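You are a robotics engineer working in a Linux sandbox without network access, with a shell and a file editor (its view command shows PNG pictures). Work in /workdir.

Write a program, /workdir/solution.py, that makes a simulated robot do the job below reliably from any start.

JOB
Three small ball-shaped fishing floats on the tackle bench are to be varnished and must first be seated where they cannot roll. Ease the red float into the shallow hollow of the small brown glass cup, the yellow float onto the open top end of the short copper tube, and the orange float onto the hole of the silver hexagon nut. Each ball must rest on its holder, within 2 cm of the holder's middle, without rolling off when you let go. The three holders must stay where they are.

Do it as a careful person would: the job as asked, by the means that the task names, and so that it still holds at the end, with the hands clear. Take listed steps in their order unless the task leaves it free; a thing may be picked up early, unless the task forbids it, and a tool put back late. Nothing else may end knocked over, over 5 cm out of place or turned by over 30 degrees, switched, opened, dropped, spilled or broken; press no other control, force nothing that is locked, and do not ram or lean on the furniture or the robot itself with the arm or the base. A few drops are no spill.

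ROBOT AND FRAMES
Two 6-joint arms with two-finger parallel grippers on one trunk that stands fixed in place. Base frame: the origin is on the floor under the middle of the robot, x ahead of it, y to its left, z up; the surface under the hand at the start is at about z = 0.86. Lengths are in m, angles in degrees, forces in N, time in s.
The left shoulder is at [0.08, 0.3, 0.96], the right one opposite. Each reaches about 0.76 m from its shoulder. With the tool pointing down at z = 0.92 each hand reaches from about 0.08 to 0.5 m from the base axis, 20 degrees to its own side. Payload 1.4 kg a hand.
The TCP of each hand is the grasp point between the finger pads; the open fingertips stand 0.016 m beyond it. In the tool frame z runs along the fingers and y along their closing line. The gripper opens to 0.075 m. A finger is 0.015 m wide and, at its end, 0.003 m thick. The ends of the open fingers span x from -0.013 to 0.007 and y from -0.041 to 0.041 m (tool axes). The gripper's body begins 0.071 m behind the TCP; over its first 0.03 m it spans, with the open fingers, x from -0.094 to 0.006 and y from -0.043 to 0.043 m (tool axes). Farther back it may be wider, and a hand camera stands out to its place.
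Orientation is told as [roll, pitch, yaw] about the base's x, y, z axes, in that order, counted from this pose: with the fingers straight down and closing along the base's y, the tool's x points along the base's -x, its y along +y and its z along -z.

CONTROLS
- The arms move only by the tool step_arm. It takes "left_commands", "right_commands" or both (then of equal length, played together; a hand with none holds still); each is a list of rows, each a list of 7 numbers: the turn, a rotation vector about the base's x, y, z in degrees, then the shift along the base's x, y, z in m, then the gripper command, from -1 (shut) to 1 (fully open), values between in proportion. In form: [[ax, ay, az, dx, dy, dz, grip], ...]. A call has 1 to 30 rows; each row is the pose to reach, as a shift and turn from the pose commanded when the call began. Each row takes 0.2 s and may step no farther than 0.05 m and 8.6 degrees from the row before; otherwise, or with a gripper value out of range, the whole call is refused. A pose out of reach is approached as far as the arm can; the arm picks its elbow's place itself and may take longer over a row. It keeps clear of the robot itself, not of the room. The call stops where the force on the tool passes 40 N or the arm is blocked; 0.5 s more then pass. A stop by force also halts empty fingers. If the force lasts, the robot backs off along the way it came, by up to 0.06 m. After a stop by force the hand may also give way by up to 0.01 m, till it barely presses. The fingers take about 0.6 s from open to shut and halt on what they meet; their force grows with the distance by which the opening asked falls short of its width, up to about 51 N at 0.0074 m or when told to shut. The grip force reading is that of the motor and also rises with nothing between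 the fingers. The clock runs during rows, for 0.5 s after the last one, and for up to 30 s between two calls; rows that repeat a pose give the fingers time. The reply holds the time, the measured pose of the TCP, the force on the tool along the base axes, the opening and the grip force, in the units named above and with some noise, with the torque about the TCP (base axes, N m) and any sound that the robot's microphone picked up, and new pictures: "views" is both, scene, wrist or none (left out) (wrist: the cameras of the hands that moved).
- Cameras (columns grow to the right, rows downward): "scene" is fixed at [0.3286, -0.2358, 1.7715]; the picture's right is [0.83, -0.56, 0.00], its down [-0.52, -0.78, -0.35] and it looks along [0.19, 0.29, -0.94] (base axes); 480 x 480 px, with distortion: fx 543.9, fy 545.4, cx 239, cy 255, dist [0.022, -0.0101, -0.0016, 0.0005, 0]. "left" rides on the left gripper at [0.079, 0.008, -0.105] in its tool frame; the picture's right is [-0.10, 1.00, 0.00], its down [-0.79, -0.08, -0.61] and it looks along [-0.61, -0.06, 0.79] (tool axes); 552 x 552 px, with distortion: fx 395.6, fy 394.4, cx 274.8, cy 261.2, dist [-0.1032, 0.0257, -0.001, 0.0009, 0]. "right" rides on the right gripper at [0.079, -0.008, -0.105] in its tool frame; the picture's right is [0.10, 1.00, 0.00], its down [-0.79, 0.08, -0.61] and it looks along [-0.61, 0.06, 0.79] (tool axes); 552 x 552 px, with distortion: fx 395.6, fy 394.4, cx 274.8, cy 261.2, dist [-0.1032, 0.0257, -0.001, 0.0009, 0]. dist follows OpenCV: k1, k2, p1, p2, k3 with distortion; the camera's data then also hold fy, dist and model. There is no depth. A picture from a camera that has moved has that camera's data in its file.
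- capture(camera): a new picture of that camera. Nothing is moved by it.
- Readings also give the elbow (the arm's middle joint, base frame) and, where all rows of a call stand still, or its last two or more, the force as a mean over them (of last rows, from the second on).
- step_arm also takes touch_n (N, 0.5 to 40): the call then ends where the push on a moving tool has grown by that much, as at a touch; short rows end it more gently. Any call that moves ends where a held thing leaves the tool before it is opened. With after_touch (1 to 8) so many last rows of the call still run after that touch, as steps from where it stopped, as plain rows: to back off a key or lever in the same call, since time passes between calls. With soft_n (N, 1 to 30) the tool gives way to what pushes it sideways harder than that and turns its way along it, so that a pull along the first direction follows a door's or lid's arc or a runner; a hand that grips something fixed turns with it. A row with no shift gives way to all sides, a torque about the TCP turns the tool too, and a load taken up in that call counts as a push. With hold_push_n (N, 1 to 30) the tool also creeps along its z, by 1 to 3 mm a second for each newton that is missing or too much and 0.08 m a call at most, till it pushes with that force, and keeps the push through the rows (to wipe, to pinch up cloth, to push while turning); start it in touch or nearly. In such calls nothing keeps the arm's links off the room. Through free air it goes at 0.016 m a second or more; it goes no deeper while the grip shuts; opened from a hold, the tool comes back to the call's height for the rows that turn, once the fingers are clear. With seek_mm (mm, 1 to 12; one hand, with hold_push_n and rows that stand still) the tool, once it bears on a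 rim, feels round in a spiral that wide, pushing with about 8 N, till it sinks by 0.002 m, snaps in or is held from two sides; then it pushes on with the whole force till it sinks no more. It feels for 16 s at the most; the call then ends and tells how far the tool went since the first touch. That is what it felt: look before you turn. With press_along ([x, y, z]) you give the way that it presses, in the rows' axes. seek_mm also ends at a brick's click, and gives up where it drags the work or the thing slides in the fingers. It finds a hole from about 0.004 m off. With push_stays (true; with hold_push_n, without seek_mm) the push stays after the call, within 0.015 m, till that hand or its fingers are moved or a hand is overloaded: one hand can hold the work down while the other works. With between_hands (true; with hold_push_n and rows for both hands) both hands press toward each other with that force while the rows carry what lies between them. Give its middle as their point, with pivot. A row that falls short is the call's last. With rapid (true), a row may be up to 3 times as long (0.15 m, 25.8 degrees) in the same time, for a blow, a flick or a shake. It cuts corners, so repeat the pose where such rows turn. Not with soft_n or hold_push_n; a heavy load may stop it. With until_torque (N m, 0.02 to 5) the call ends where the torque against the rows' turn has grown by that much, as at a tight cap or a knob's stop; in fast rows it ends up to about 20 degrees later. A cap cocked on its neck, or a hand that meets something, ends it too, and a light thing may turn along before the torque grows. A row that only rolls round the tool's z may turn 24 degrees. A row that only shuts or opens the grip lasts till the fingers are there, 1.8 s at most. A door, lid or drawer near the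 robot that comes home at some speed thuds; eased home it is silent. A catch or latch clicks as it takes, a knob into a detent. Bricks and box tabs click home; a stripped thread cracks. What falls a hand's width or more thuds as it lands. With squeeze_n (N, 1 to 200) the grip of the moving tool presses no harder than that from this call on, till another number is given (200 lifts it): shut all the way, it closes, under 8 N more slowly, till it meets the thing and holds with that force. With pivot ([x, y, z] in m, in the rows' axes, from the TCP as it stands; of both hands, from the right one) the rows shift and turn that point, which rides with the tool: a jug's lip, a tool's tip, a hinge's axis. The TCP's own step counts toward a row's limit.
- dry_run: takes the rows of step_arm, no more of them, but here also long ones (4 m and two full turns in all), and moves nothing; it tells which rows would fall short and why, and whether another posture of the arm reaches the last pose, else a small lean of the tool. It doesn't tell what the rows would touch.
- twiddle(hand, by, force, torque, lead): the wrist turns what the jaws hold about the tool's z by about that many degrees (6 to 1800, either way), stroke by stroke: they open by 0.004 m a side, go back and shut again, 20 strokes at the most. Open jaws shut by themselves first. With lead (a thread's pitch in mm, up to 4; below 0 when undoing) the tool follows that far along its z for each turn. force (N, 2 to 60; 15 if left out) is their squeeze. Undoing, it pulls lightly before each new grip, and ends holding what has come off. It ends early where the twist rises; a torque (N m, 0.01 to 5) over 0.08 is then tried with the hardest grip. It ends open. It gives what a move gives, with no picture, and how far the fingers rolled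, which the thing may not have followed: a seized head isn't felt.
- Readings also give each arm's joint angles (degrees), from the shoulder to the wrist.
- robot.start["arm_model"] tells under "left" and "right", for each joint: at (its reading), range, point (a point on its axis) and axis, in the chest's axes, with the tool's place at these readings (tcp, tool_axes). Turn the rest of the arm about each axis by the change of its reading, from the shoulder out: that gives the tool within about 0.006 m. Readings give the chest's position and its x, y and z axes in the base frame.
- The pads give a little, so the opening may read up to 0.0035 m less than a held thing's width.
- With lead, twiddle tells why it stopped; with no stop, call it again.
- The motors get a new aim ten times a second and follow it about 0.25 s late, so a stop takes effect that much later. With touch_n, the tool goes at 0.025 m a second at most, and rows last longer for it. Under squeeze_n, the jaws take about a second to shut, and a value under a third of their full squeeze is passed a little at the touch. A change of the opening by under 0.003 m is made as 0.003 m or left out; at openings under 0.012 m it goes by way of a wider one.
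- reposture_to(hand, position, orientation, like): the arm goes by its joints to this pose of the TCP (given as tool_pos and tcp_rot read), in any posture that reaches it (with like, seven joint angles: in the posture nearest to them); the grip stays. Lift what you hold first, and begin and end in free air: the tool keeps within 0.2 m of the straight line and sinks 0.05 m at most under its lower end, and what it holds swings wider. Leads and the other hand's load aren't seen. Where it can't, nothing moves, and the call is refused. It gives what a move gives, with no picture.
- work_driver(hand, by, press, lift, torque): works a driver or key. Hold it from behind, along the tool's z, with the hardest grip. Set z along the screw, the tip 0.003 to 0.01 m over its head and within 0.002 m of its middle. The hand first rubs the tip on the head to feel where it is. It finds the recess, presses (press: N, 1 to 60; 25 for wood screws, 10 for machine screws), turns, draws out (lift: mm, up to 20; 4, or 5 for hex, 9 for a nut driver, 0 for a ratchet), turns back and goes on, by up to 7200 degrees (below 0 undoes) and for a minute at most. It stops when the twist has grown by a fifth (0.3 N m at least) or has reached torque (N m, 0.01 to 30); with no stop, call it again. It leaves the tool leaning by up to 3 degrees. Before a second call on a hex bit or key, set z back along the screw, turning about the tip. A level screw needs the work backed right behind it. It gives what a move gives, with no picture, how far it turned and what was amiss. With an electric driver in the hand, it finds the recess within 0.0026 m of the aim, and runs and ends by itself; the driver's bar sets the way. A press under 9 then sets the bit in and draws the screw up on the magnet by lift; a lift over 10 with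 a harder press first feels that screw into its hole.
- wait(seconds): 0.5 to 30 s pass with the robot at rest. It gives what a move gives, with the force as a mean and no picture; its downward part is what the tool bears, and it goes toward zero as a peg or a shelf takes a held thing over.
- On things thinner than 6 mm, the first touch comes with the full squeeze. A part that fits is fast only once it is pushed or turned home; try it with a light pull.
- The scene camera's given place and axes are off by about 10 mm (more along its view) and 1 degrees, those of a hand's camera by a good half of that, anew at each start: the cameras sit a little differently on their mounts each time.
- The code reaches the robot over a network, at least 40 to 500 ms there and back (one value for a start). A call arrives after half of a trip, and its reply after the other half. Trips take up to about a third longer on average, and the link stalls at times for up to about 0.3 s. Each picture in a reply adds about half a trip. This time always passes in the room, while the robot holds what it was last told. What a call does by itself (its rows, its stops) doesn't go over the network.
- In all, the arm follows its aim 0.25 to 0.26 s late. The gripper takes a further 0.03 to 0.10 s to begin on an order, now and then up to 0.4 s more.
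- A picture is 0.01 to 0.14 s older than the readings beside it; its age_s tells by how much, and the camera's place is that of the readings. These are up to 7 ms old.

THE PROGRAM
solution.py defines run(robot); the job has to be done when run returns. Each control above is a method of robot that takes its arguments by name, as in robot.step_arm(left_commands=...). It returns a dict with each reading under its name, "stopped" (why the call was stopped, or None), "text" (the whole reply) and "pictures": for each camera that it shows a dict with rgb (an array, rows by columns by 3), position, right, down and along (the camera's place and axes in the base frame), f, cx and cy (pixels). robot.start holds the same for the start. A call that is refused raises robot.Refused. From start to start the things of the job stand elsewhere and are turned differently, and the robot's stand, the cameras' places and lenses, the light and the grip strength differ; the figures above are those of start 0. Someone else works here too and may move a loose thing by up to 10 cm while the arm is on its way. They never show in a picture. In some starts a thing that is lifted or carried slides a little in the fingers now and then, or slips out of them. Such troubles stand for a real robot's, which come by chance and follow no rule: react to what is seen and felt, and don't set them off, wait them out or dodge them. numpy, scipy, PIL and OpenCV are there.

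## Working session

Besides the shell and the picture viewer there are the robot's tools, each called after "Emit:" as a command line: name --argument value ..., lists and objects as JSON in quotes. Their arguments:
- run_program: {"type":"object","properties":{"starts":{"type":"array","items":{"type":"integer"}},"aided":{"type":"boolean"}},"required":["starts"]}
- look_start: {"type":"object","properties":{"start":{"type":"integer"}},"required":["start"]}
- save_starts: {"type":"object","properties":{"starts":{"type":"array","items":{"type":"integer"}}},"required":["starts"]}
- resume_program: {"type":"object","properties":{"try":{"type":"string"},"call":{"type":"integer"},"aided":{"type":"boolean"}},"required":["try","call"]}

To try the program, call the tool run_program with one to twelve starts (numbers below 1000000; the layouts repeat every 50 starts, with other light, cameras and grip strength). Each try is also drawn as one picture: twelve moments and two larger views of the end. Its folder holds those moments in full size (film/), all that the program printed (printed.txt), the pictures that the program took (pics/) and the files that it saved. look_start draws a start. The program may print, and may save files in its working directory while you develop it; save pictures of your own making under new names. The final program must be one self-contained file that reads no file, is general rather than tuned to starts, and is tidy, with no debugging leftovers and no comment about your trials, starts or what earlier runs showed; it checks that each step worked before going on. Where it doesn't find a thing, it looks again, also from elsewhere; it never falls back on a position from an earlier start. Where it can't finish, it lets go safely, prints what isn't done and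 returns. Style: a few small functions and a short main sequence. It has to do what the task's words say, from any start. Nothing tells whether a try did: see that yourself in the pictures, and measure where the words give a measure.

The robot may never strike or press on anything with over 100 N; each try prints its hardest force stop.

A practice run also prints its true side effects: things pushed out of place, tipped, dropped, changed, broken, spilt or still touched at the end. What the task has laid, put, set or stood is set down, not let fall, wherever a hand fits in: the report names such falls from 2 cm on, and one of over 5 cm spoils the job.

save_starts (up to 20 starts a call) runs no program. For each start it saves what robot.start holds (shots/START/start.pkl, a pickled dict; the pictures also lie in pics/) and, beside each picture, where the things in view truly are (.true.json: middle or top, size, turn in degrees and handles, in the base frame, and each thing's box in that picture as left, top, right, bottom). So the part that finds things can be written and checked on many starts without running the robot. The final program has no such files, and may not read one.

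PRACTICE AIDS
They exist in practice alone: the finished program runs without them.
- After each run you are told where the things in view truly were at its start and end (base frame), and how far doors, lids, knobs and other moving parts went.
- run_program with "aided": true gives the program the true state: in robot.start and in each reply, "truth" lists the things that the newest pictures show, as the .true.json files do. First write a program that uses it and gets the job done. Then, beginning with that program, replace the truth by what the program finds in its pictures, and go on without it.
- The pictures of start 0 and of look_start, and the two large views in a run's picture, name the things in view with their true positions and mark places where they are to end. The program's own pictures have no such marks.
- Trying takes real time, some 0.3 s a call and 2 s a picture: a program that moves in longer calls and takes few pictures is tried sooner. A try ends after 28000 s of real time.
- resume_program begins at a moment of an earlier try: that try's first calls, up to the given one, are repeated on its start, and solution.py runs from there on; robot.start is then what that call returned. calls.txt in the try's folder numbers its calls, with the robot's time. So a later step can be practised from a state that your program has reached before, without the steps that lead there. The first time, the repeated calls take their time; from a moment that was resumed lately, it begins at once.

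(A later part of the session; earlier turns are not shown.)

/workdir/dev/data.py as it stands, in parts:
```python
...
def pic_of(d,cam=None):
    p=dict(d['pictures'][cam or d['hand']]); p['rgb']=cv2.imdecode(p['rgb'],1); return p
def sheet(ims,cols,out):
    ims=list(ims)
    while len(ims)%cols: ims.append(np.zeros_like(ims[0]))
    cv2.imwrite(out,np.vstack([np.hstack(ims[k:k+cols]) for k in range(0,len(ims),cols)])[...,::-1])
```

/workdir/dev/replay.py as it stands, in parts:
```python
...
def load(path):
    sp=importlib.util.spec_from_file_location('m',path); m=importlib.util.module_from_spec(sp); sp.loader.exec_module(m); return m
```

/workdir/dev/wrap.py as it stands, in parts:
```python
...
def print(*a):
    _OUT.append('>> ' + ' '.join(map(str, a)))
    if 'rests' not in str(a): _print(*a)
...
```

View /workdir/runs/014_start10/film.png

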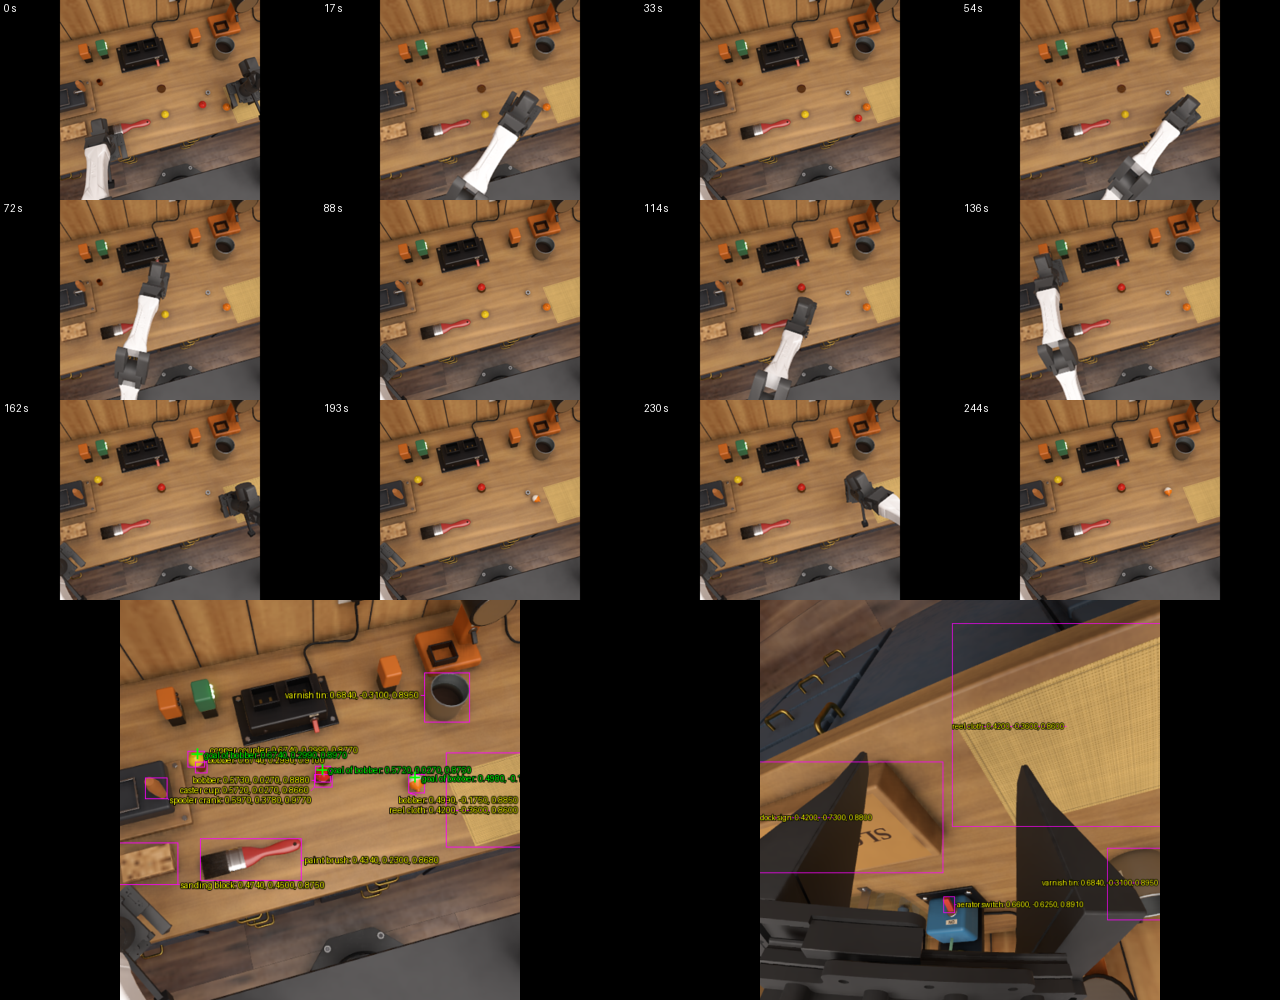

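```bash
cd /workdir && export OMP_NUM_THREADS=1 OPENBLAS_NUM_THREADS=1; python dev/p4.py '014_*' -v; grep -v "locate\|skew\|hold " runs/014_start10/out.txt | cut -c1-200 | sed -n 1,140p
```

```text
start10  30 l cup  lean 34 legs 5 miss [ 1.2  0.8  0.2] held [ 0.9  0.5  1.0] tilt 0 creep [-0.3  0.5  0.0] end [ 0.9  0.5  0.0] 0
start10  51 l tube lean 39 legs 6 miss [-0.1 -0.4  0.3] held [ 0.0  0.0  0.0] tilt 1 creep [ 0.1  1.5  0.5] end [ 0.0  0.0  0.0] 0
start10  71 r nut  lean 31 legs 5 miss [ 0.0 -0.4  1.1] held [-5.8  1.3  4.0] tilt 1 creep [ 0.2  0.4  0.1] end [-44.3 -14.5 -11.0] 90
start10  90 r nut  lean 33 legs 5 miss [ 0.3  1.0  0.3] held [ 1.6  2.4  0.0] tilt 86 creep [ 1.3  1.2  0.3] end [ 0.4  3.1 -1.0] 90
start11  22 l cup  lean 41 legs 5 miss [ 2.3 -0.7  2.3] held [ 3.7 -2.1  2.0] tilt 1 creep [ 0.0 -0.4 -0.1] end [ 3.4 -1.2  0.0] 0
start11  43 l tube lean 34 legs 5 miss [-0.1  0.7 -0.2] held [ 0.0  0.0  1.0] tilt 2 creep [ 0.0  0.0  0.0] end [-0.9 -0.3  0.0] 0
start11  63 r nut  lean 29 legs 5 miss [ 0.6  0.9  0.8] held [ 0.4  2.0  0.0] tilt 1 creep [ 1.2 -0.1  0.1] end [ 1.3  1.8  0.0] 0
start13  22 l cup  lean 43 legs 5 miss [ 2.1 -0.0  2.1] held [ 1.9  0.7  3.0] tilt 1 creep [-0.1  1.0  0.4] end [ 1.9  0.7  0.0] 0
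start13  42 l tube lean 54 legs 5 miss [ 0.8 -0.1  1.1] held [-1.0 -0.2  2.0] tilt 6 creep [-0.1 -0.2 -3.8] end [ 1.2 -0.8  0.0] 0
start13  62 r nut  lean 33 legs 5 miss [-0.3  1.1  1.2] held [-0.3  2.2  2.0] tilt 3 creep [-0.1  0.9  0.3] end [-1.6  1.6  0.0] 0
start14  21 l cup  lean 35 legs 5 miss [ 0.3  0.2  0.7] held [ 0.0  0.0  1.0] tilt 1 creep [-0.1  0.8  0.4] end [ 0.0  0.0  0.0] 0
start14  48 l tube lean 47 legs 5 miss [ 1.3 -0.0  0.9] held [ 1.0  0.3  2.0] tilt 2 creep [ 0.4 -0.8  4.5] end [ 1.0  0.3  0.0] 0
start14  68 r nut  lean 32 legs 5 miss [-1.3  0.1  0.7] held [-0.7  1.2  1.0] tilt 0 creep [ 0.1 -0.4  0.2] end [-1.7  1.4  0.0] 0
start15  21 l cup  lean 35 legs 5 miss [ 1.8  0.3  0.8] held [ 1.8  0.9  1.0] tilt 1 creep [-0.0  1.2  0.6] end [ 0.9  0.4  0.0] 0
start15  42 l tube lean 33 legs 5 miss [ 0.7 -0.6  1.5] held [ 0.0  0.0  2.0] tilt 1 creep [-0.3  0.6  0.1] end [ 0.0  0.0  0.0] 0
start15  61 r nut  lean 34 legs 5 miss [ 0.2 -0.5  1.1] held [-0.5 -1.9  1.0] tilt 1 creep [ 0.1  0.2  0.0] end [-0.3 -1.0  0.0] 0
start16  27 l tube lean 50 legs 5 miss [ 0.8 -1.9  0.5] held [-1.2  1.9  1.0] tilt 6 creep [-0.3 -0.4  0.8] end [-0.2  2.0  0.0] 0
start16  47 r nut  lean 35 legs 5 miss [ 2.4  0.2  1.4] held [ 3.5  1.0  1.0] tilt 1 creep [-0.2  0.2 -0.1] end [ 3.5  1.0  0.0] 0
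start17  22 r cup  lean 48 legs 5 miss [ 0.9  0.1  1.5] held [-0.2 -1.4  1.0] tilt 2 creep [-0.1 -0.6  0.2] end [-0.2 -1.4  0.0] 0
start17  69 l tube lean 54 legs 5 miss [ 1.0  2.0  1.7] held [-5.8  8.2  0.0] tilt 2 creep [ 0.0  0.1  0.0] end [-5.8  7.2  0.0] 0
start17  89 r nut  lean 33 legs 5 miss [-0.5  0.7  0.5] held [-0.9  1.1  0.0] tilt 1 creep [-0.4  0.4  0.1] end [-1.0  0.1  0.0] 0
start18  23 r cup  lean 48 legs 6 miss [ 3.3 -0.1  2.9] held [ 0.6  1.9  1.0] tilt 3 creep [-1.6  0.1 -0.9] end [ 1.8  2.6  0.0] 0
start18  57 l tube lean 31 legs 5 miss [-0.2 -0.8 -0.1] held [ 0.0  0.0  0.0] tilt 89 creep [ 1.4  0.0  0.1] end [ 0.0  0.0 -1.0] 90
start18  76 r nut  lean 48 legs 5 miss [ 1.5  0.6  1.0] held [-0.6  1.3  1.0] tilt 5 creep [ 1.2 -0.3  0.5] end [ 1.3  0.6  0.0] 0
start19  21 l cup  lean 33 legs 5 miss [-0.7  0.5  0.0] held [-1.2  0.8  1.0] tilt 0 creep [-0.2  0.8  0.2] end [-1.2  0.8  0.0] 0
start19  40 l tube lean 33 legs 5 miss [-0.2  0.2  0.0] held [-1.0  0.1  1.0] tilt 1 creep [-0.2  0.8  0.2] end [-1.0  0.1  0.0] 0
start19  60 l nut  lean 35 legs 5 miss [ 0.7  0.3 -0.1] held [ 8.2 14.2  2.0] tilt 1 creep [ 0.0 -0.5  0.4] end [13.9 18.7 -4.0] 30
start8   21 l cup  lean 35 legs 5 miss [-1.2  1.1  0.1] held [-0.7  0.7  0.0] tilt 1 creep [ 0.0  0.4  0.5] end [-0.7  0.7  0.0] 0
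start8   40 l tube lean 34 legs 5 miss [-0.3  0.1 -0.1] held [-1.0 -0.1  1.0] tilt 1 creep [-0.4  0.2  0.3] end [-1.0 -0.1  0.0] 0
start8   59 r nut  lean 33 legs 5 miss [ 1.0 -1.4  1.3] held [ 6.0 -0.6  2.0] tilt 2 creep [ 0.2  0.2  0.0] end [ 4.0 -0.4  0.0] 0
start9   28 r cup  lean 45 legs 5 miss [ 0.8 -0.3  1.2] held [ 0.5 -1.3  1.0] tilt 2 creep [-0.5  0.1 -0.2] end [ 0.5 -1.3  0.0] 0
start9   48 l tube lean 36 legs 5 miss [-0.1  0.5  0.2] held [-1.2  1.9  0.0] tilt 1 creep [ 0.1  1.0  0.7] end [-1.2  1.9  0.0] 0
start9   68 r nut  lean 34 legs 5 miss [ 3.6 -0.1  2.0] held [ 4.5  0.1  1.0] tilt 0 creep [-0.1  0.4 -0.4] end [ 4.5  0.1  0.0] 0
33 held|miss|end mean [ 0.4  1.1  1.1  0.7  0.1  0.9 -0.6  0.7 -0.5] sd [ 2.7  2.9  0.9  1.1  0.7  0.8  8.3  4.4  2.0]
1 wake l [0.3033, 0.301, 0.9694] miss [-2.5 -0.1 -6.8] w0.075 F[-0.1, -0.1, -3.3] 
2 wake/park l [0.289, 0.4288, 0.9929] miss [-1.  -1.2  2.9] w0.075 F[-1.6, -0.9, -1.9] 
3 wake r [0.3953, -0.2999, 0.9696] miss [-1.8 -0.6 -6.1] w0.075 F[-0.1, 0.5, -1.5] 
4 wake/park r [0.2927, -0.4309, 0.9953] miss [ 2.7 -0.9  5.3] w0.075 F[3.9, -0.7, 1.4] 
    survey {'red': [0.429, -0.13, 0.876], 'cup': [0.554, 0.031, 0.872], 'yellow': [0.429, 0.047, 0.876], 'tube': [0.655, 0.304, 0.894], 'orange': [0.39, -0.233, 0.876], 'nut': [0.481, -0.176, 0.87]} s
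    plan red cost 0.0 left (h-49 l34) (h-29 l34)
6 stand_off l [0.3846, -0.0699, 0.9705] miss [2.8 5.4 7.9] w0.075 F[-4.5, 4.8, -2.4] 
    plan red cost 0.0 left (h-48 l34) (h-28 l34)
7 stand_off l [0.3995, -0.0848, 0.9644] miss [ 0.5 -2.6  0.2] w0.075 F[-2.4, 2.4, -0.2] 
8 pick_up/close_in l [0.4074, -0.089, 0.9464] miss [-1.9 -0.5 -1.5] w0.058 F[-5.2, 3.6, -1.9] 
9 pick_up/close_in l [0.427, -0.1091, 0.915] miss [-1.3  0.3 -0.3] w0.058 F[-5.9, 5.0, -1.2] 
>> Setback: the left hand's camera does not see the red float
10 withdraw/clear_away/rise l [0.4312, -0.1125, 0.9425] miss [  3.   -2.  -12.6] w0.058 F[2.3, -2.0, -1.9] 
11 withdraw/clear_away/rise l [0.4317, -0.1126, 0.9584] miss [0.3 0.1 3.2] w0.058 F[3.0, -5.0, 0.3] 
12 withdraw/clear_away/park l [0.2884, 0.4289, 0.9982] miss [-1.6 -1.1  8.2] w0.075 F[-4.3, -3.9, -3.5] 
    survey {'cup': [0.554, 0.031, 0.872], 'tube': [0.655, 0.304, 0.894], 'nut': [0.481, -0.176, 0.87], 'red': [0.35, -0.179, 0.876], 'yellow': [0.429, 0.047, 0.876], 'orange': [0.39, -0.233, 0.876]} s
    plan red cost 0.1 left (h-67 l34) (h-28 l34)
14 stand_off l [0.3458, -0.1135, 0.9695] miss [2.9 3.1 4.7] w0.075 F[-0.2, 1.2, -0.4] 
    plan red cost 0.1 left (h-68 l34) (h-28 l34)
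15 stand_off l [0.3384, -0.1188, 0.9663] miss [-1.2 -1.2  0.9] w0.075 F[-0.5, 2.3, 1.2] 
16 pick_up/close_in l [0.3439, -0.1257, 0.9489] miss [0.6 0.2 1.2] w0.058 F[0.1, -0.8, 1.3] 
17 pick_up/close_in l [0.3541, -0.1511, 0.9122] miss [-1.2  2.5 -3.9] w0.058 F[-5.4, 9.6, -1.8] 
18 pick_up/close_in l [0.3633, -0.1695, 0.8999] miss [ 2.5 -0.6  0.3] w0.058 F[-3.5, 6.2, -0.4] 
19 pick_up/close_in l [0.3623, -0.1755, 0.8911] miss [-1.   0.7 -0.5] w0.058 F[-3.6, 5.6, -0.4] 
20 pick_up/close_in l [0.3661, -0.1823, 0.887] miss [ 1.  -1.8  0.5] w0.058 F[-3.7, 6.0, -1.1] 
21 pick_up/set_fingers l [0.3664, -0.1834, 0.8858] miss [ 0.3 -1.1 -1.2] w0.031 F[2.4, -1.4, 1.5] 
22 pick_up/rise l [0.3678, -0.1856, 0.9437] miss [ -1.2   1.8 -13.2] w0.031 F[-0.7, 2.7, -2.5] 
23 pick_up/rise l [0.3681, -0.1859, 0.9544] miss [ 0.2 -0.1 -2.7] w0.031 F[0.6, -1.4, -1.8] 
24 seat_float/stand_off l [0.5089, 0.0568, 0.9904] miss [-0.5 -1.3 12.6] w0.031 F[-3.6, 2.1, -2.0] 
25 seat_float/close_in l [0.5244, 0.0649, 0.9576] miss [-4.1 -1.4  2.5] w0.031 F[-5.8, 1.8, -1.4] 
26 seat_float/close_in l [0.5502, 0.0498, 0.9233] miss [-0.3  2.7 -0.5] w0.031 F[-5.2, 2.6, -1.3] 
27 seat_float/close_in l [0.564, 0.0364, 0.9087] miss [1.9 1.1 1.1] w0.031 F[-5.8, 3.8, -1.3] 
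28 seat_float/close_in l [0.5676, 0.0288, 0.9001] miss [-0.1 -0.1  1.6] w0.031 F[-7.4, 3.8, -1.6] 
29 seat_float/close_in l [0.5727, 0.0255, 0.894] miss [1.4 0.2 0.2] w0.031 F[-6.6, 4.3, -0.7] 
30 seat_float/let_go/set_fingers l [0.5727, 0.0261, 0.894] miss [0.  0.6 0. ] w0.053 F[0.1, 0.5, 0.9] 
31 withdraw/clear_away/rise l [0.5786, 0.0239, 0.954] miss [  2.7  -0.5 -15. ] w0.053 F[4.6, -1.7, -0.8] 
32 withdraw/clear_away/rise l [0.5778, 0.0221, 0.9701] miss [-0.8 -1.8  1. ] w0.053 F[4.6, -2.4, 0.4] 
33 withdraw/clear_away/park l [0.2886, 0.4295, 0.9991] miss [-1.4 -0.5  9.1] w0.075 F[-1.7, -2.0, -1.9] 
    survey {'cup': [0.554, 0.031, 0.872], 'tube': [0.655, 0.304, 0.894], 'nut': [0.481, -0.176, 0.87], 'red': [0.56, 0.028, 0.876], 'yellow': [0.429, 0.047, 0.876], 'orange': [0.39, -0.233, 0.876]} se
    plan yellow cost 0.6 left (h-34 l42) (h-0 l42)
35 stand_off l [0.3708, 0.093, 0.9671] miss [-0.8  2.2 -2. ] w0.075 F[-1.1, 1.2, -0.6] 
    plan yellow cost 0.3 left (h-34 l40) (h0 l40)
36 stand_off l [0.374, 0.0906, 0.9621] miss [-1.1  0.2 -1.2] w0.075 F[-2.1, 1.4, -0.6] 
37 pick_up/close_in l [0.3938, 0.0759, 0.9457] miss [-1.7 -1.1  1.7] w0.060 F[-3.0, 1.1, 0.1] 
38 pick_up/close_in l [0.4209, 0.062, 0.9133] miss [-0.5  0.2  1. ] w0.057 F[-4.3, 1.5, -0.6] 
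39 pick_up/close_in l [0.4347, 0.0529, 0.8961] miss [ 0.2 -0.1  0. ] w0.057 F[-3.8, 0.6, -0.1] 
40 pick_up/close_in l [0.4413, 0.0485, 0.8866] miss [ 0.2  0.1 -0.6] w0.057 F[-3.7, 2.2, -0.5] 
41 pick_up/close_in l [0.4452, 0.0456, 0.8835] miss [ 0.2 -0.2  1.5] w0.057 F[-4.0, 3.0, -0.1] 
42 pick_up/set_fingers l [0.4456, 0.045, 0.8837] miss [ 0.4 -0.6  0.2] w0.030 F[-2.6, 1.4, 0.4] 
43 pick_up/rise l [0.4524, 0.0412, 0.9548] miss [  1.6  -0.4 -10.1] w0.030 F[-0.3, 0.0, -2.7] 
44 seat_float/stand_off l [0.5914, 0.2948, 1.0093] miss [ 0.2 -5.  11.6] w0.030 F[-7.1, -1.4, -3.8] 
45 seat_float/close_in l [0.6164, 0.3171, 0.9811] miss [1.2 1.9 0.9] w0.030 F[-12.8, -1.8, -5.0] 
46 seat_float/close_in l [0.6447, 0.3101, 0.9496] miss [1.  2.2 1.6] w0.030 F[-7.3, 0.1, -1.6] 
47 seat_float/close_in l [0.656, 0.3038, 0.9315] miss [-2.2  1.7  0. ] w0.030 F[-10.8, 0.0, -2.6] 
48 seat_float/close_in l [0.6689, 0.3002, 0.9225] miss [2.  0.8 0.5] w0.030 F[-8.4, 0.5, -2.4] 
49 seat_float/close_in l [0.6698, 0.2979, 0.9194] miss [-1.5 -0.2  2.6] w0.030 F[-3.4, 0.2, 0.2] 
50 seat_float/close_in l [0.6712, 0.2977, 0.9171] miss [-0.1 -0.4  0.3] w0.030 F[-8.0, 0.3, -0.9] 
51 seat_float/let_go/set_fingers l [0.6713, 0.2992, 0.9176] miss [0.1 1.5 0.5] w0.052 F[0.9, -0.3, -0.3] 
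52 withdraw/clear_away/rise l [0.673, 0.2973, 0.9687] miss [  0.8  -1.9 -18.5] w0.052 F[-4.6, 1.0, -2.5] 
53 withdraw/clear_away/rise l [0.6727, 0.2976, 0.9842] miss [ 0.2  0.3 -3. ] w0.052 F[-0.6, 0.8, -3.9] 
54 withdraw/clear_away/park l [0.2908, 0.429, 1.002] miss [ 0.8 -1.  12. ] w0.075 F[3.5, 0.0, 1.4] 
    survey {'cup': [0.554, 0.031, 0.872], 'tube': [0.655, 0.304, 0.894], 'nut': [0.481, -0.176, 0.87], 'red': [0.56, 0.028, 0.876], 'yellow': [0.672, 0.309, 0.876], 'orange': [0.39, -0.233, 0.876]} se
    plan orange cost 0.0 right (h10 l34) (h15 l34)
56 stand_off r [0.3368, -0.2485, 0.9885] miss [-1.4  1.4  1.3] w0.075 F[1.3, 0.1, 2.2] 
    plan orange cost 0.0 right (h10 l34) (h15 l34)
57 stand_off r [0.3379, -0.2487, 0.9811] miss [0.7 0.1 3. ] w0.075 F[0.3, -0.9, 1.6] 
58 pick_up/close_in r [0.3491, -0.2475, 0.9362] miss [-0.8  0.6 -0.8] w0.058 F[-0.4, 0.6, 2.1] 
59 pick_up/close_in r [0.3787, -0.2442, 0.9035] miss [ 0.5 -1.  -1.4] w0.058 F[-3.1, 0.0, 0.1] 
60 pick_up/close_in r [0.3906, -0.2415, 0.8841] miss [-3.2 -0.8 -4.4] w0.058 F[-2.5, -1.0, -0.4] 
61 pick_up/close_in r [0.4007, -0.2386, 0.881] miss [-0.4  0.   0.8] w0.058 F[-2.9, -0.5, 0.3] 
62 pick_up/close_in r [0.4055, -0.2383, 0.8761] miss [-0.2 -0.5  1.1] w0.058 F[-3.2, -0.6, -0.8] 
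63 pick_up/set_fingers r [0.4082, -0.2374, 0.8766] miss [2.7 0.9 0.5] w0.032 F[-2.3, -0.1, -0.6] 
64 pick_up/rise r [0.4188, -0.2357, 0.9721] miss [ 1.5  0.1 -6.5] w0.032 F[-0.3, -1.4, -2.9] 
65 seat_float/stand_off r [0.4327, -0.2003, 0.9862] miss [-1.2 -2.3  6.9] w0.032 F[-3.8, -1.1, -1.6] 
66 seat_float/close_in r [0.4417, -0.1781, 0.9539] miss [2.4 2.1 5.1] w0.032 F[0.2, -0.1, 2.0] 
67 seat_float/close_in r [0.4682, -0.1779, 0.916] miss [-1.9  2.1 -0.4] w0.032 F[-1.0, 2.1, 2.0] 
68 seat_float/close_in r [0.4811, -0.1829, 0.8951] miss [-4.4 -1.  -5.3] w0.032 F[-6.7, -0.9, -0.5] 
69 seat_float/close_in r [0.49, -0.1812, 0.8964] miss [2.1 0.6 1.7] w0.032 F[-3.8, 0.5, -0.5] 
70 seat_float/close_in r [0.4928, -0.1822, 0.8906] miss [ 0.1 -0.4  1.1] w0.032 F[-2.0, 0.2, 0.2] 
71 seat_float/let_go/set_fingers r [0.4929, -0.1818, 0.8907] miss [0.1 0.4 0.1] w0.053 F[-2.4, 0.0, 0.2] 
72 withdraw/clear_away/rise r [0.4987, -0.1803, 0.9693] miss [ 1.1  0.2 -9.8] w0.053 F[-0.5, -0.6, -1.8] 
73 withdraw/clear_away/park r [0.2905, -0.4293, 0.9965] miss [0.5 0.7 6.5] w0.075 F[-2.4, 2.1, -2.0] 
    survey {'cup': [0.554, 0.031, 0.872], 'tube': [0.655, 0.304, 0.894], 'nut': [0.481, -0.176, 0.87], 'red': [0.56, 0.028, 0.876], 'yellow': [0.672, 0.309, 0.876], 'orange': [0.44, -0.199, 0.876]} se
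    plan orange cost 0.8 right (h4 l42) (h5 l42)
75 stand_off r [0.3719, -0.2114, 0.9855] miss [ 0.8 -3.2  6.2] w0.075 F[0.1, -1.0, 0.5] 
    plan orange cost 1.4 right (h45 l34) (h-4 l34)
76 stand_off r [0.4014, -0.2463, 0.9623] miss [-1.3  1.6 -4.4] w0.075 F[-3.6, 0.7, -2.4] 
77 pick_up/close_in r [0.406, -0.2432, 0.9342] miss [ 2.3 -0.2  4.3] w0.060 F[-1.1, 0.5, 0.7] 
78 pick_up/close_in r [0.4257, -0.2243, 0.8996] miss [-0.4 -0.5  0.2] w0.057 F[0.4, -1.4, 1.9] 
79 pick_up/close_in r [0.4384, -0.2154, 0.8804] miss [-4.1 -1.6 -3.7] w0.057 F[-1.1, -1.2, -0.1] 
80 pick_up/close_in r [0.4517, -0.2093, 0.8768] miss [ 0.4 -0.3 -0.3] w0.057 F[-2.5, -0.9, 0.5] 
81 pick_up/close_in r [0.4535, -0.2055, 0.872] miss [-1.1  0.2  0.1] w0.057 F[-5.1, -1.1, 0.5] 
82 pick_up/set_fingers r [0.4578, -0.2042, 0.8735] miss [4.3 1.3 1.5] w0.030 F[-1.7, -0.8, 1.0] 
83 pick_up/rise r [0.4649, -0.2024, 0.9682] miss [-1.4 -0.2 -8.8] w0.030 F[0.0, 0.2, -1.9] 
84 seat_float/stand_off r [0.4313, -0.1748, 0.9838] miss [0.8 0.2 6.2] w0.030 F[-3.5, -1.3, -2.3] 
85 seat_float/close_in r [0.4409, -0.1724, 0.9463] miss [-2.2  0.4  1.3] w0.030 F[-0.5, 0.1, 0.8] 
86 seat_float/close_in r [0.4681, -0.1795, 0.9144] miss [-2.1 -0.2 -0.3] w0.030 F[-2.3, -1.1, -0.1] 
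87 seat_float/close_in r [0.4851, -0.1812, 0.8983] miss [-0.7 -0.3 -0.6] w0.030 F[-4.4, -1.4, -1.2] 
88 seat_float/close_in r [0.495, -0.1811, 0.8919] miss [0.3 0.3 0.6] w0.030 F[-6.0, -0.2, 0.2] 
89 seat_float/close_in r [0.4996, -0.1806, 0.8862] miss [0.5 0.9 0.3] w0.030 F[-4.1, -1.4, -0.1] 
90 seat_float/let_go/set_fingers r [0.5011, -0.1797, 0.8865] miss [1.5 0.9 0.3] w0.052 F[-4.6, -0.6, 0.0] 
91 withdraw/clear_away/rise r [0.5085, -0.1787, 0.9666] miss [  2.   -0.5 -10.7] w0.052 F[0.1, -0.4, -2.1] 
92 withdraw/clear_away/park r [0.2892, -0.4301, 0.9979] miss [-0.8 -0.1  7.9] w0.075 F[-3.0, 1.7, -2.0] 
    survey {'cup': [0.554, 0.031, 0.872], 'tube': [0.655, 0.304, 0.894], 'nut': [0.481, -0.176, 0.87], 'red': [0.56, 0.028, 0.876], 'yellow': [0.672, 0.309, 0.876], 'orange': [0.484, -0.175, 0.876]} s
>> The red float rests on the cup.
>> The yellow float rests on the tube.
>> The orange float rests on the nut.
```

```bash
cd /workdir && export OMP_NUM_THREADS=1 OPENBLAS_NUM_THREADS=1; cat dev/data.py | head -40; python - <<'E'
import pickle,numpy as np
L=pickle.load(open('runs/014_start10/log.pkl','rb'))
for i,(tag,d) in enumerate(L):
    c=[t for t in d.get('truth',[]) if 'spool' in t['name'] and 'reel' not in t['name']]
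    if i<2 or 42<i<56: print(i,tag,d.get('left_tool_pos'),d.get('left_tcp_rot'),d.get('left_elbow'),[{k:v for k,v in t.items() if k not in('box',)} for t in c])
print([t['name'] for t in L[0][1]['truth']])
E
ls shots | head -100 | tr '\n' ' '
```

```text
import pickle,glob,cv2,numpy as np
def logs(pat):
    for f in sorted(glob.glob(f'/workdir/runs/{pat}/log.pkl')):
        yield f.split('/')[-2],pickle.load(open(f,'rb'))
def pic_of(d,cam=None):
    p=dict(d['pictures'][cam or d['hand']]); p['rgb']=cv2.imdecode(p['rgb'],1); return p
def sheet(ims,cols,out):
    ims=list(ims)
    while len(ims)%cols: ims.append(np.zeros_like(ims[0]))
    cv2.imwrite(out,np.vstack([np.hstack(ims[k:k+cols]) for k in range(0,len(ims),cols)])[...,::-1])
0 start [0.3058, 0.3011, 0.8862] [0.3, -0.2, -0.3] [0.1149, 0.2999, 1.2219] [{'name': 'spooler crank', 'centre': [0.62, 0.366, 0.977], 'handles': [[0.62, 0.357, 0.997]], 'moves': 'turns', 'axis': [0.0, 0.0, -1.0], 'pivot': [0.62, 0.395, 0.922], 'now': 0.0, 'shut_open': [0.0, 360.0]}]
1 wake [0.3033, 0.301, 0.9694] [0.3, 0.6, -0.3] [0.098, 0.3001, 1.223] [{'name': 'spooler crank', 'centre': [0.62, 0.366, 0.977], 'handles': [[0.62, 0.357, 0.997]], 'moves': 'turns', 'axis': [0.0, 0.0, -1.0], 'pivot': [0.62, 0.395, 0.922], 'now': 0.0, 'shut_open': [0.0, 360.0]}]
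43 pick_up/rise [0.4524, 0.0412, 0.9548] [-1.4, -49.7, -32.9] [0.123, 0.2601, 1.2179] [{'name': 'spooler crank', 'centre': [0.62, 0.366, 0.977], 'handles': [[0.62, 0.357, 0.997]], 'moves': 'turns', 'axis': [0.0, 0.0, -1.0], 'pivot': [0.62, 0.395, 0.922], 'now': 0.0, 'shut_open': [0.0, 360.0]}]
44 seat_float/stand_off [0.5914, 0.2948, 1.0093] [-0.8, -42.0, -0.3] [0.2131, 0.2989, 1.1881] [{'name': 'spooler crank', 'centre': [0.62, 0.366, 0.977], 'handles': [[0.62, 0.357, 0.997]], 'moves': 'turns', 'axis': [0.0, 0.0, -1.0], 'pivot': [0.62, 0.395, 0.922], 'now': 0.0, 'shut_open': [0.0, 360.0]}]
45 seat_float/close_in [0.6164, 0.3171, 0.9811] [-0.6, -39.4, 1.2] [0.248, 0.3068, 1.1641] [{'name': 'spooler crank', 'centre': [0.62, 0.366, 0.977], 'handles': [[0.62, 0.357, 0.997]], 'moves': 'turns', 'axis': [0.0, 0.0, -1.0], 'pivot': [0.62, 0.395, 0.922], 'now': -0.1, 'shut_open': [0.0, 360.0]}, {'name': 'supply spool', 'centre': [0.83, 0.64, 0.885], 'size': [0.094, 0.094, 0.05], 'yaw': -90.0, 'tilt': 0, 'foot_top_z': [0.86, 0.91]}]
46 seat_float/close_in [0.6447, 0.3101, 0.9496] [-0.4, -39.4, 0.6] [0.275, 0.304, 1.1368] [{'name': 'spooler crank', 'centre': [0.634, 0.37, 0.977], 'handles': [[0.638, 0.362, 0.997]], 'moves': 'turns', 'axis': [0.0, 0.0, -1.0], 'pivot': [0.62, 0.395, 0.922], 'now': -29.0, 'shut_open': [0.0, 360.0]}]
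47 seat_float/close_in [0.656, 0.3038, 0.9315] [-0.5, -38.9, 0.8] [0.2882, 0.302, 1.1218] [{'name': 'spooler crank', 'centre': [0.634, 0.37, 0.977], 'handles': [[0.638, 0.362, 0.997]], 'moves': 'turns', 'axis': [0.0, 0.0, -1.0], 'pivot': [0.62, 0.395, 0.922], 'now': -29.0, 'shut_open': [0.0, 360.0]}]
48 seat_float/close_in [0.6689, 0.3002, 0.9225] [-0.5, -39.4, 0.8] [0.2999, 0.3001, 1.106] [{'name': 'spooler crank', 'centre': [0.634, 0.37, 0.977], 'handles': [[0.638, 0.362, 0.997]], 'moves': 'turns', 'axis': [0.0, 0.0, -1.0], 'pivot': [0.62, 0.395, 0.922], 'now': -29.0, 'shut_open': [0.0, 360.0]}]
49 seat_float/close_in [0.6698, 0.2979, 0.9194] [-0.5, -39.3, 0.7] [0.301, 0.2989, 1.1037] [{'name': 'spooler crank', 'centre': [0.634, 0.37, 0.977], 'handles': [[0.638, 0.362, 0.997]], 'moves': 'turns', 'axis': [0.0, 0.0, -1.0], 'pivot': [0.62, 0.395, 0.922], 'now': -29.0, 'shut_open': [0.0, 360.0]}]
50 seat_float/close_in [0.6712, 0.2977, 0.9171] [-0.5, -39.3, 0.7] [0.302, 0.2991, 1.1022] [{'name': 'spooler crank', 'centre': [0.634, 0.37, 0.977], 'handles': [[0.638, 0.362, 0.997]], 'moves': 'turns', 'axis': [0.0, 0.0, -1.0], 'pivot': [0.62, 0.395, 0.922], 'now': -29.0, 'shut_open': [0.0, 360.0]}]
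51 seat_float/let_go/set_fingers [0.6713, 0.2992, 0.9176] [-0.5, -39.4, 0.8] [0.3021, 0.3001, 1.1029] [{'name': 'spooler crank', 'centre': [0.634, 0.37, 0.977], 'handles': [[0.638, 0.362, 0.997]], 'moves': 'turns', 'axis': [0.0, 0.0, -1.0], 'pivot': [0.62, 0.395, 0.922], 'now': -29.0, 'shut_open': [0.0, 360.0]}]
52 withdraw/clear_away/rise [0.673, 0.2973, 0.9687] [-0.5, -44.3, 1.0] [0.29, 0.2991, 1.121] [{'name': 'spooler crank', 'centre': [0.634, 0.37, 0.977], 'handles': [[0.638, 0.362, 0.997]], 'moves': 'turns', 'axis': [0.0, 0.0, -1.0], 'pivot': [0.62, 0.395, 0.922], 'now': -29.0, 'shut_open': [0.0, 360.0]}]
53 withdraw/clear_away/rise [0.6727, 0.2976, 0.9842] [-0.5, -45.8, 1.0] [0.2861, 0.299, 1.1251] [{'name': 'spooler crank', 'centre': [0.634, 0.37, 0.977], 'handles': [[0.638, 0.362, 0.997]], 'moves': 'turns', 'axis': [0.0, 0.0, -1.0], 'pivot': [0.62, 0.395, 0.922], 'now': -29.0, 'shut_open': [0.0, 360.0]}]
54 withdraw/clear_away/park [0.2908, 0.429, 1.002] [-0.2, -11.0, 30.4] [0.069, 0.305, 1.2242] [{'name': 'spooler crank', 'centre': [0.597, 0.378, 0.977], 'handles': [[0.589, 0.372, 0.997]], 'moves': 'turns', 'axis': [0.0, 0.0, -1.0], 'pivot': [0.62, 0.395, 0.922], 'now': 53.7, 'shut_open': [0.0, 360.0]}]
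55 survey None None None [{'name': 'spooler crank', 'centre': [0.597, 0.378, 0.977], 'handles': [[0.589, 0.372, 0.997]], 'moves': 'turns', 'axis': [0.0, 0.0, -1.0], 'pivot': [0.62, 0.395, 0.922], 'now': 53.7, 'shut_open': [0.0, 360.0]}]
['bobber', 'copper coupler', 'bobber', 'caster cup', 'bobber', 'hex nut', 'reel cloth', 'paint brush', 'sanding block', 'varnish tin', 'right top tackle chest drawer', 'middle top tackle chest drawer', 'spooler crank', 'battery pack', 'dock lamp switch', 'charger switch']
0 1 10 100 101 102 103 104 105 106 107 108 109 11 110 111 112 113 114 115 116 117 118 119 12 13 14 15 150 151 152 153 154 155 156 157 158 159 16 160 161 162 163 164 165 166 167 168 169 17 18 19 2 200 201 202 203 204 205 206 207 208 209 210 211 212 213 214 215 216 217 218 219 3 4 5 6 7 8 9 
```

```bash
cd /workdir/dev && export OMP_NUM_THREADS=1 OPENBLAS_NUM_THREADS=1; python - <<'E'
import pickle,numpy as np,cv2
from data import *
L=pickle.load(open('../runs/014_start10/log.pkl','rb'))
ims=[]
for i in (35,44,45,46): ims.append(pic_of(L[i][1])['rgb'])
s=pic_of(L[5][1],'scene')['rgb']; ims.append(cv2.resize(s[140:340,0:200],(552,552),interpolation=cv2.INTER_CUBIC))
ims.append(cv2.resize(s,(552,552)))
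sheet(ims,3,'/workdir/dev/v.png')
import json,glob
for k in range(20):
    T=json.load(open(glob.glob(f'../shots/{k}/pics/*scene.true.json')[0]))
    T=T if isinstance(T,list) else T.get('things',T)
    P={}
    for t in T: P.setdefault(t['name'],[]).append(t.get('centre'))
    cr=P.get('spooler crank',[None])[0]; tube=P['copper coupler'][0]; tin=P.get('varnish tin',[None])[0]; nut=P['hex nut'][0]; cup=P['caster cup'][0]
    f=lambda a,b: np.round(np.subtract(a,b)[:2],3) if a and b else None
    print(k,'crank',cr,'tube',tube[:2],'crank-tube',f(cr,tube),'crank-cup',f(cr,cup),'tin-nut',f(tin,nut),'cup',cup[:2],'nut',nut[:2])
E
```

```text
0 crank [0.62, 0.316, 0.977] tube [0.602, 0.207] crank-tube [0.018 0.109] crank-cup [0.037 0.246] tin-nut [ 0.083 -0.149] cup [0.583, 0.07] nut [0.623, -0.211]
1 crank [0.62, 0.416, 0.977] tube [0.657, 0.291] crank-tube [-0.037  0.125] crank-cup [0.003 0.325] tin-nut [ 0.061 -0.158] cup [0.617, 0.091] nut [0.569, -0.045]
2 crank [0.62, 0.366, 0.977] tube [0.564, 0.179] crank-tube [0.056 0.187] crank-cup [0.063 0.463] tin-nut [ 0.033 -0.127] cup [0.557, -0.097] nut [0.658, -0.183]
3 crank [0.72, 0.366, 0.977] tube [0.707, 0.195] crank-tube [0.013 0.171] crank-cup [0.056 0.452] tin-nut [ 0.033 -0.103] cup [0.664, -0.086] nut [0.697, -0.171]
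4 crank [0.62, 0.416, 0.977] tube [0.555, 0.165] crank-tube [0.065 0.251] crank-cup [-0.049  0.218] tin-nut [ 0.121 -0.201] cup [0.669, 0.198] nut [0.509, -0.002]
5 crank [0.62, 0.366, 0.977] tube [0.447, 0.299] crank-tube [0.173 0.067] crank-cup [0.05  0.214] tin-nut [ 0.006 -0.139] cup [0.57, 0.152] nut [0.624, -0.141]
6 crank [0.67, 0.316, 0.977] tube [0.657, 0.175] crank-tube [0.013 0.141] crank-cup [0.044 0.403] tin-nut [ 0.076 -0.157] cup [0.626, -0.087] nut [0.64, -0.203]
7 crank [0.67, 0.316, 0.977] tube [0.635, 0.167] crank-tube [0.035 0.149] crank-cup [0.094 0.225] tin-nut [ 0.101 -0.074] cup [0.576, 0.091] nut [0.579, -0.248]
8 crank [0.62, 0.316, 0.977] tube [0.519, 0.259] crank-tube [0.101 0.057] crank-cup [0.204 0.317] tin-nut [ 0.037 -0.087] cup [0.416, -0.001] nut [0.545, -0.273]
9 crank [0.62, 0.366, 0.977] tube [0.644, 0.27] crank-tube [-0.024  0.096] crank-cup [-0.05   0.429] tin-nut [ 0.053 -0.191] cup [0.67, -0.063] nut [0.577, -0.085]
10 crank [0.62, 0.366, 0.977] tube [0.674, 0.299] crank-tube [-0.054  0.067] crank-cup [0.048 0.339] tin-nut [ 0.186 -0.132] cup [0.572, 0.027] nut [0.498, -0.178]
11 crank [0.67, 0.416, 0.977] tube [0.539, 0.126] crank-tube [0.131 0.29 ] crank-cup [0.014 0.286] tin-nut [ 0.19  -0.065] cup [0.656, 0.13] nut [0.53, -0.195]
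12 crank None tube [0.658, 0.117] crank-tube None crank-cup None tin-nut [ 0.008 -0.181] cup [0.611, 0.035] nut [0.713, -0.129]
13 crank [0.67, 0.416, 0.977] tube [0.72, 0.118] crank-tube [-0.05   0.298] crank-cup [0.033 0.373] tin-nut [ 0.115 -0.215] cup [0.637, 0.043] nut [0.565, -0.086]
14 crank [0.62, 0.366, 0.977] tube [0.653, 0.039] crank-tube [-0.033  0.327] crank-cup [0.036 0.256] tin-nut [ 0.079 -0.115] cup [0.584, 0.11] nut [0.61, -0.195]
15 crank [0.62, 0.366, 0.977] tube [0.509, 0.214] crank-tube [0.111 0.152] crank-cup [0.033 0.34 ] tin-nut [ 0.169 -0.064] cup [0.587, 0.026] nut [0.461, -0.193]
16 crank [0.72, 0.366, 0.977] tube [0.72, 0.186] crank-tube [0.   0.18] crank-cup [0.01  0.405] tin-nut [ 0.136 -0.201] cup [0.71, -0.039] nut [0.594, -0.045]
17 crank [0.67, 0.366, 0.977] tube [0.706, 0.124] crank-tube [-0.036  0.242] crank-cup [0.063 0.308] tin-nut [ 0.177 -0.119] cup [0.607, 0.058] nut [0.503, -0.228]
18 crank [0.67, 0.366, 0.977] tube [0.482, 0.232] crank-tube [0.188 0.134] crank-cup [-0.027  0.468] tin-nut [-0.054 -0.145] cup [0.697, -0.102] nut [0.697, -0.165]
19 crank [0.67, 0.416, 0.977] tube [0.537, 0.329] crank-tube [0.133 0.087] crank-cup [0.055 0.233] tin-nut None cup [0.615, 0.183] nut [0.563, 0.069]
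```

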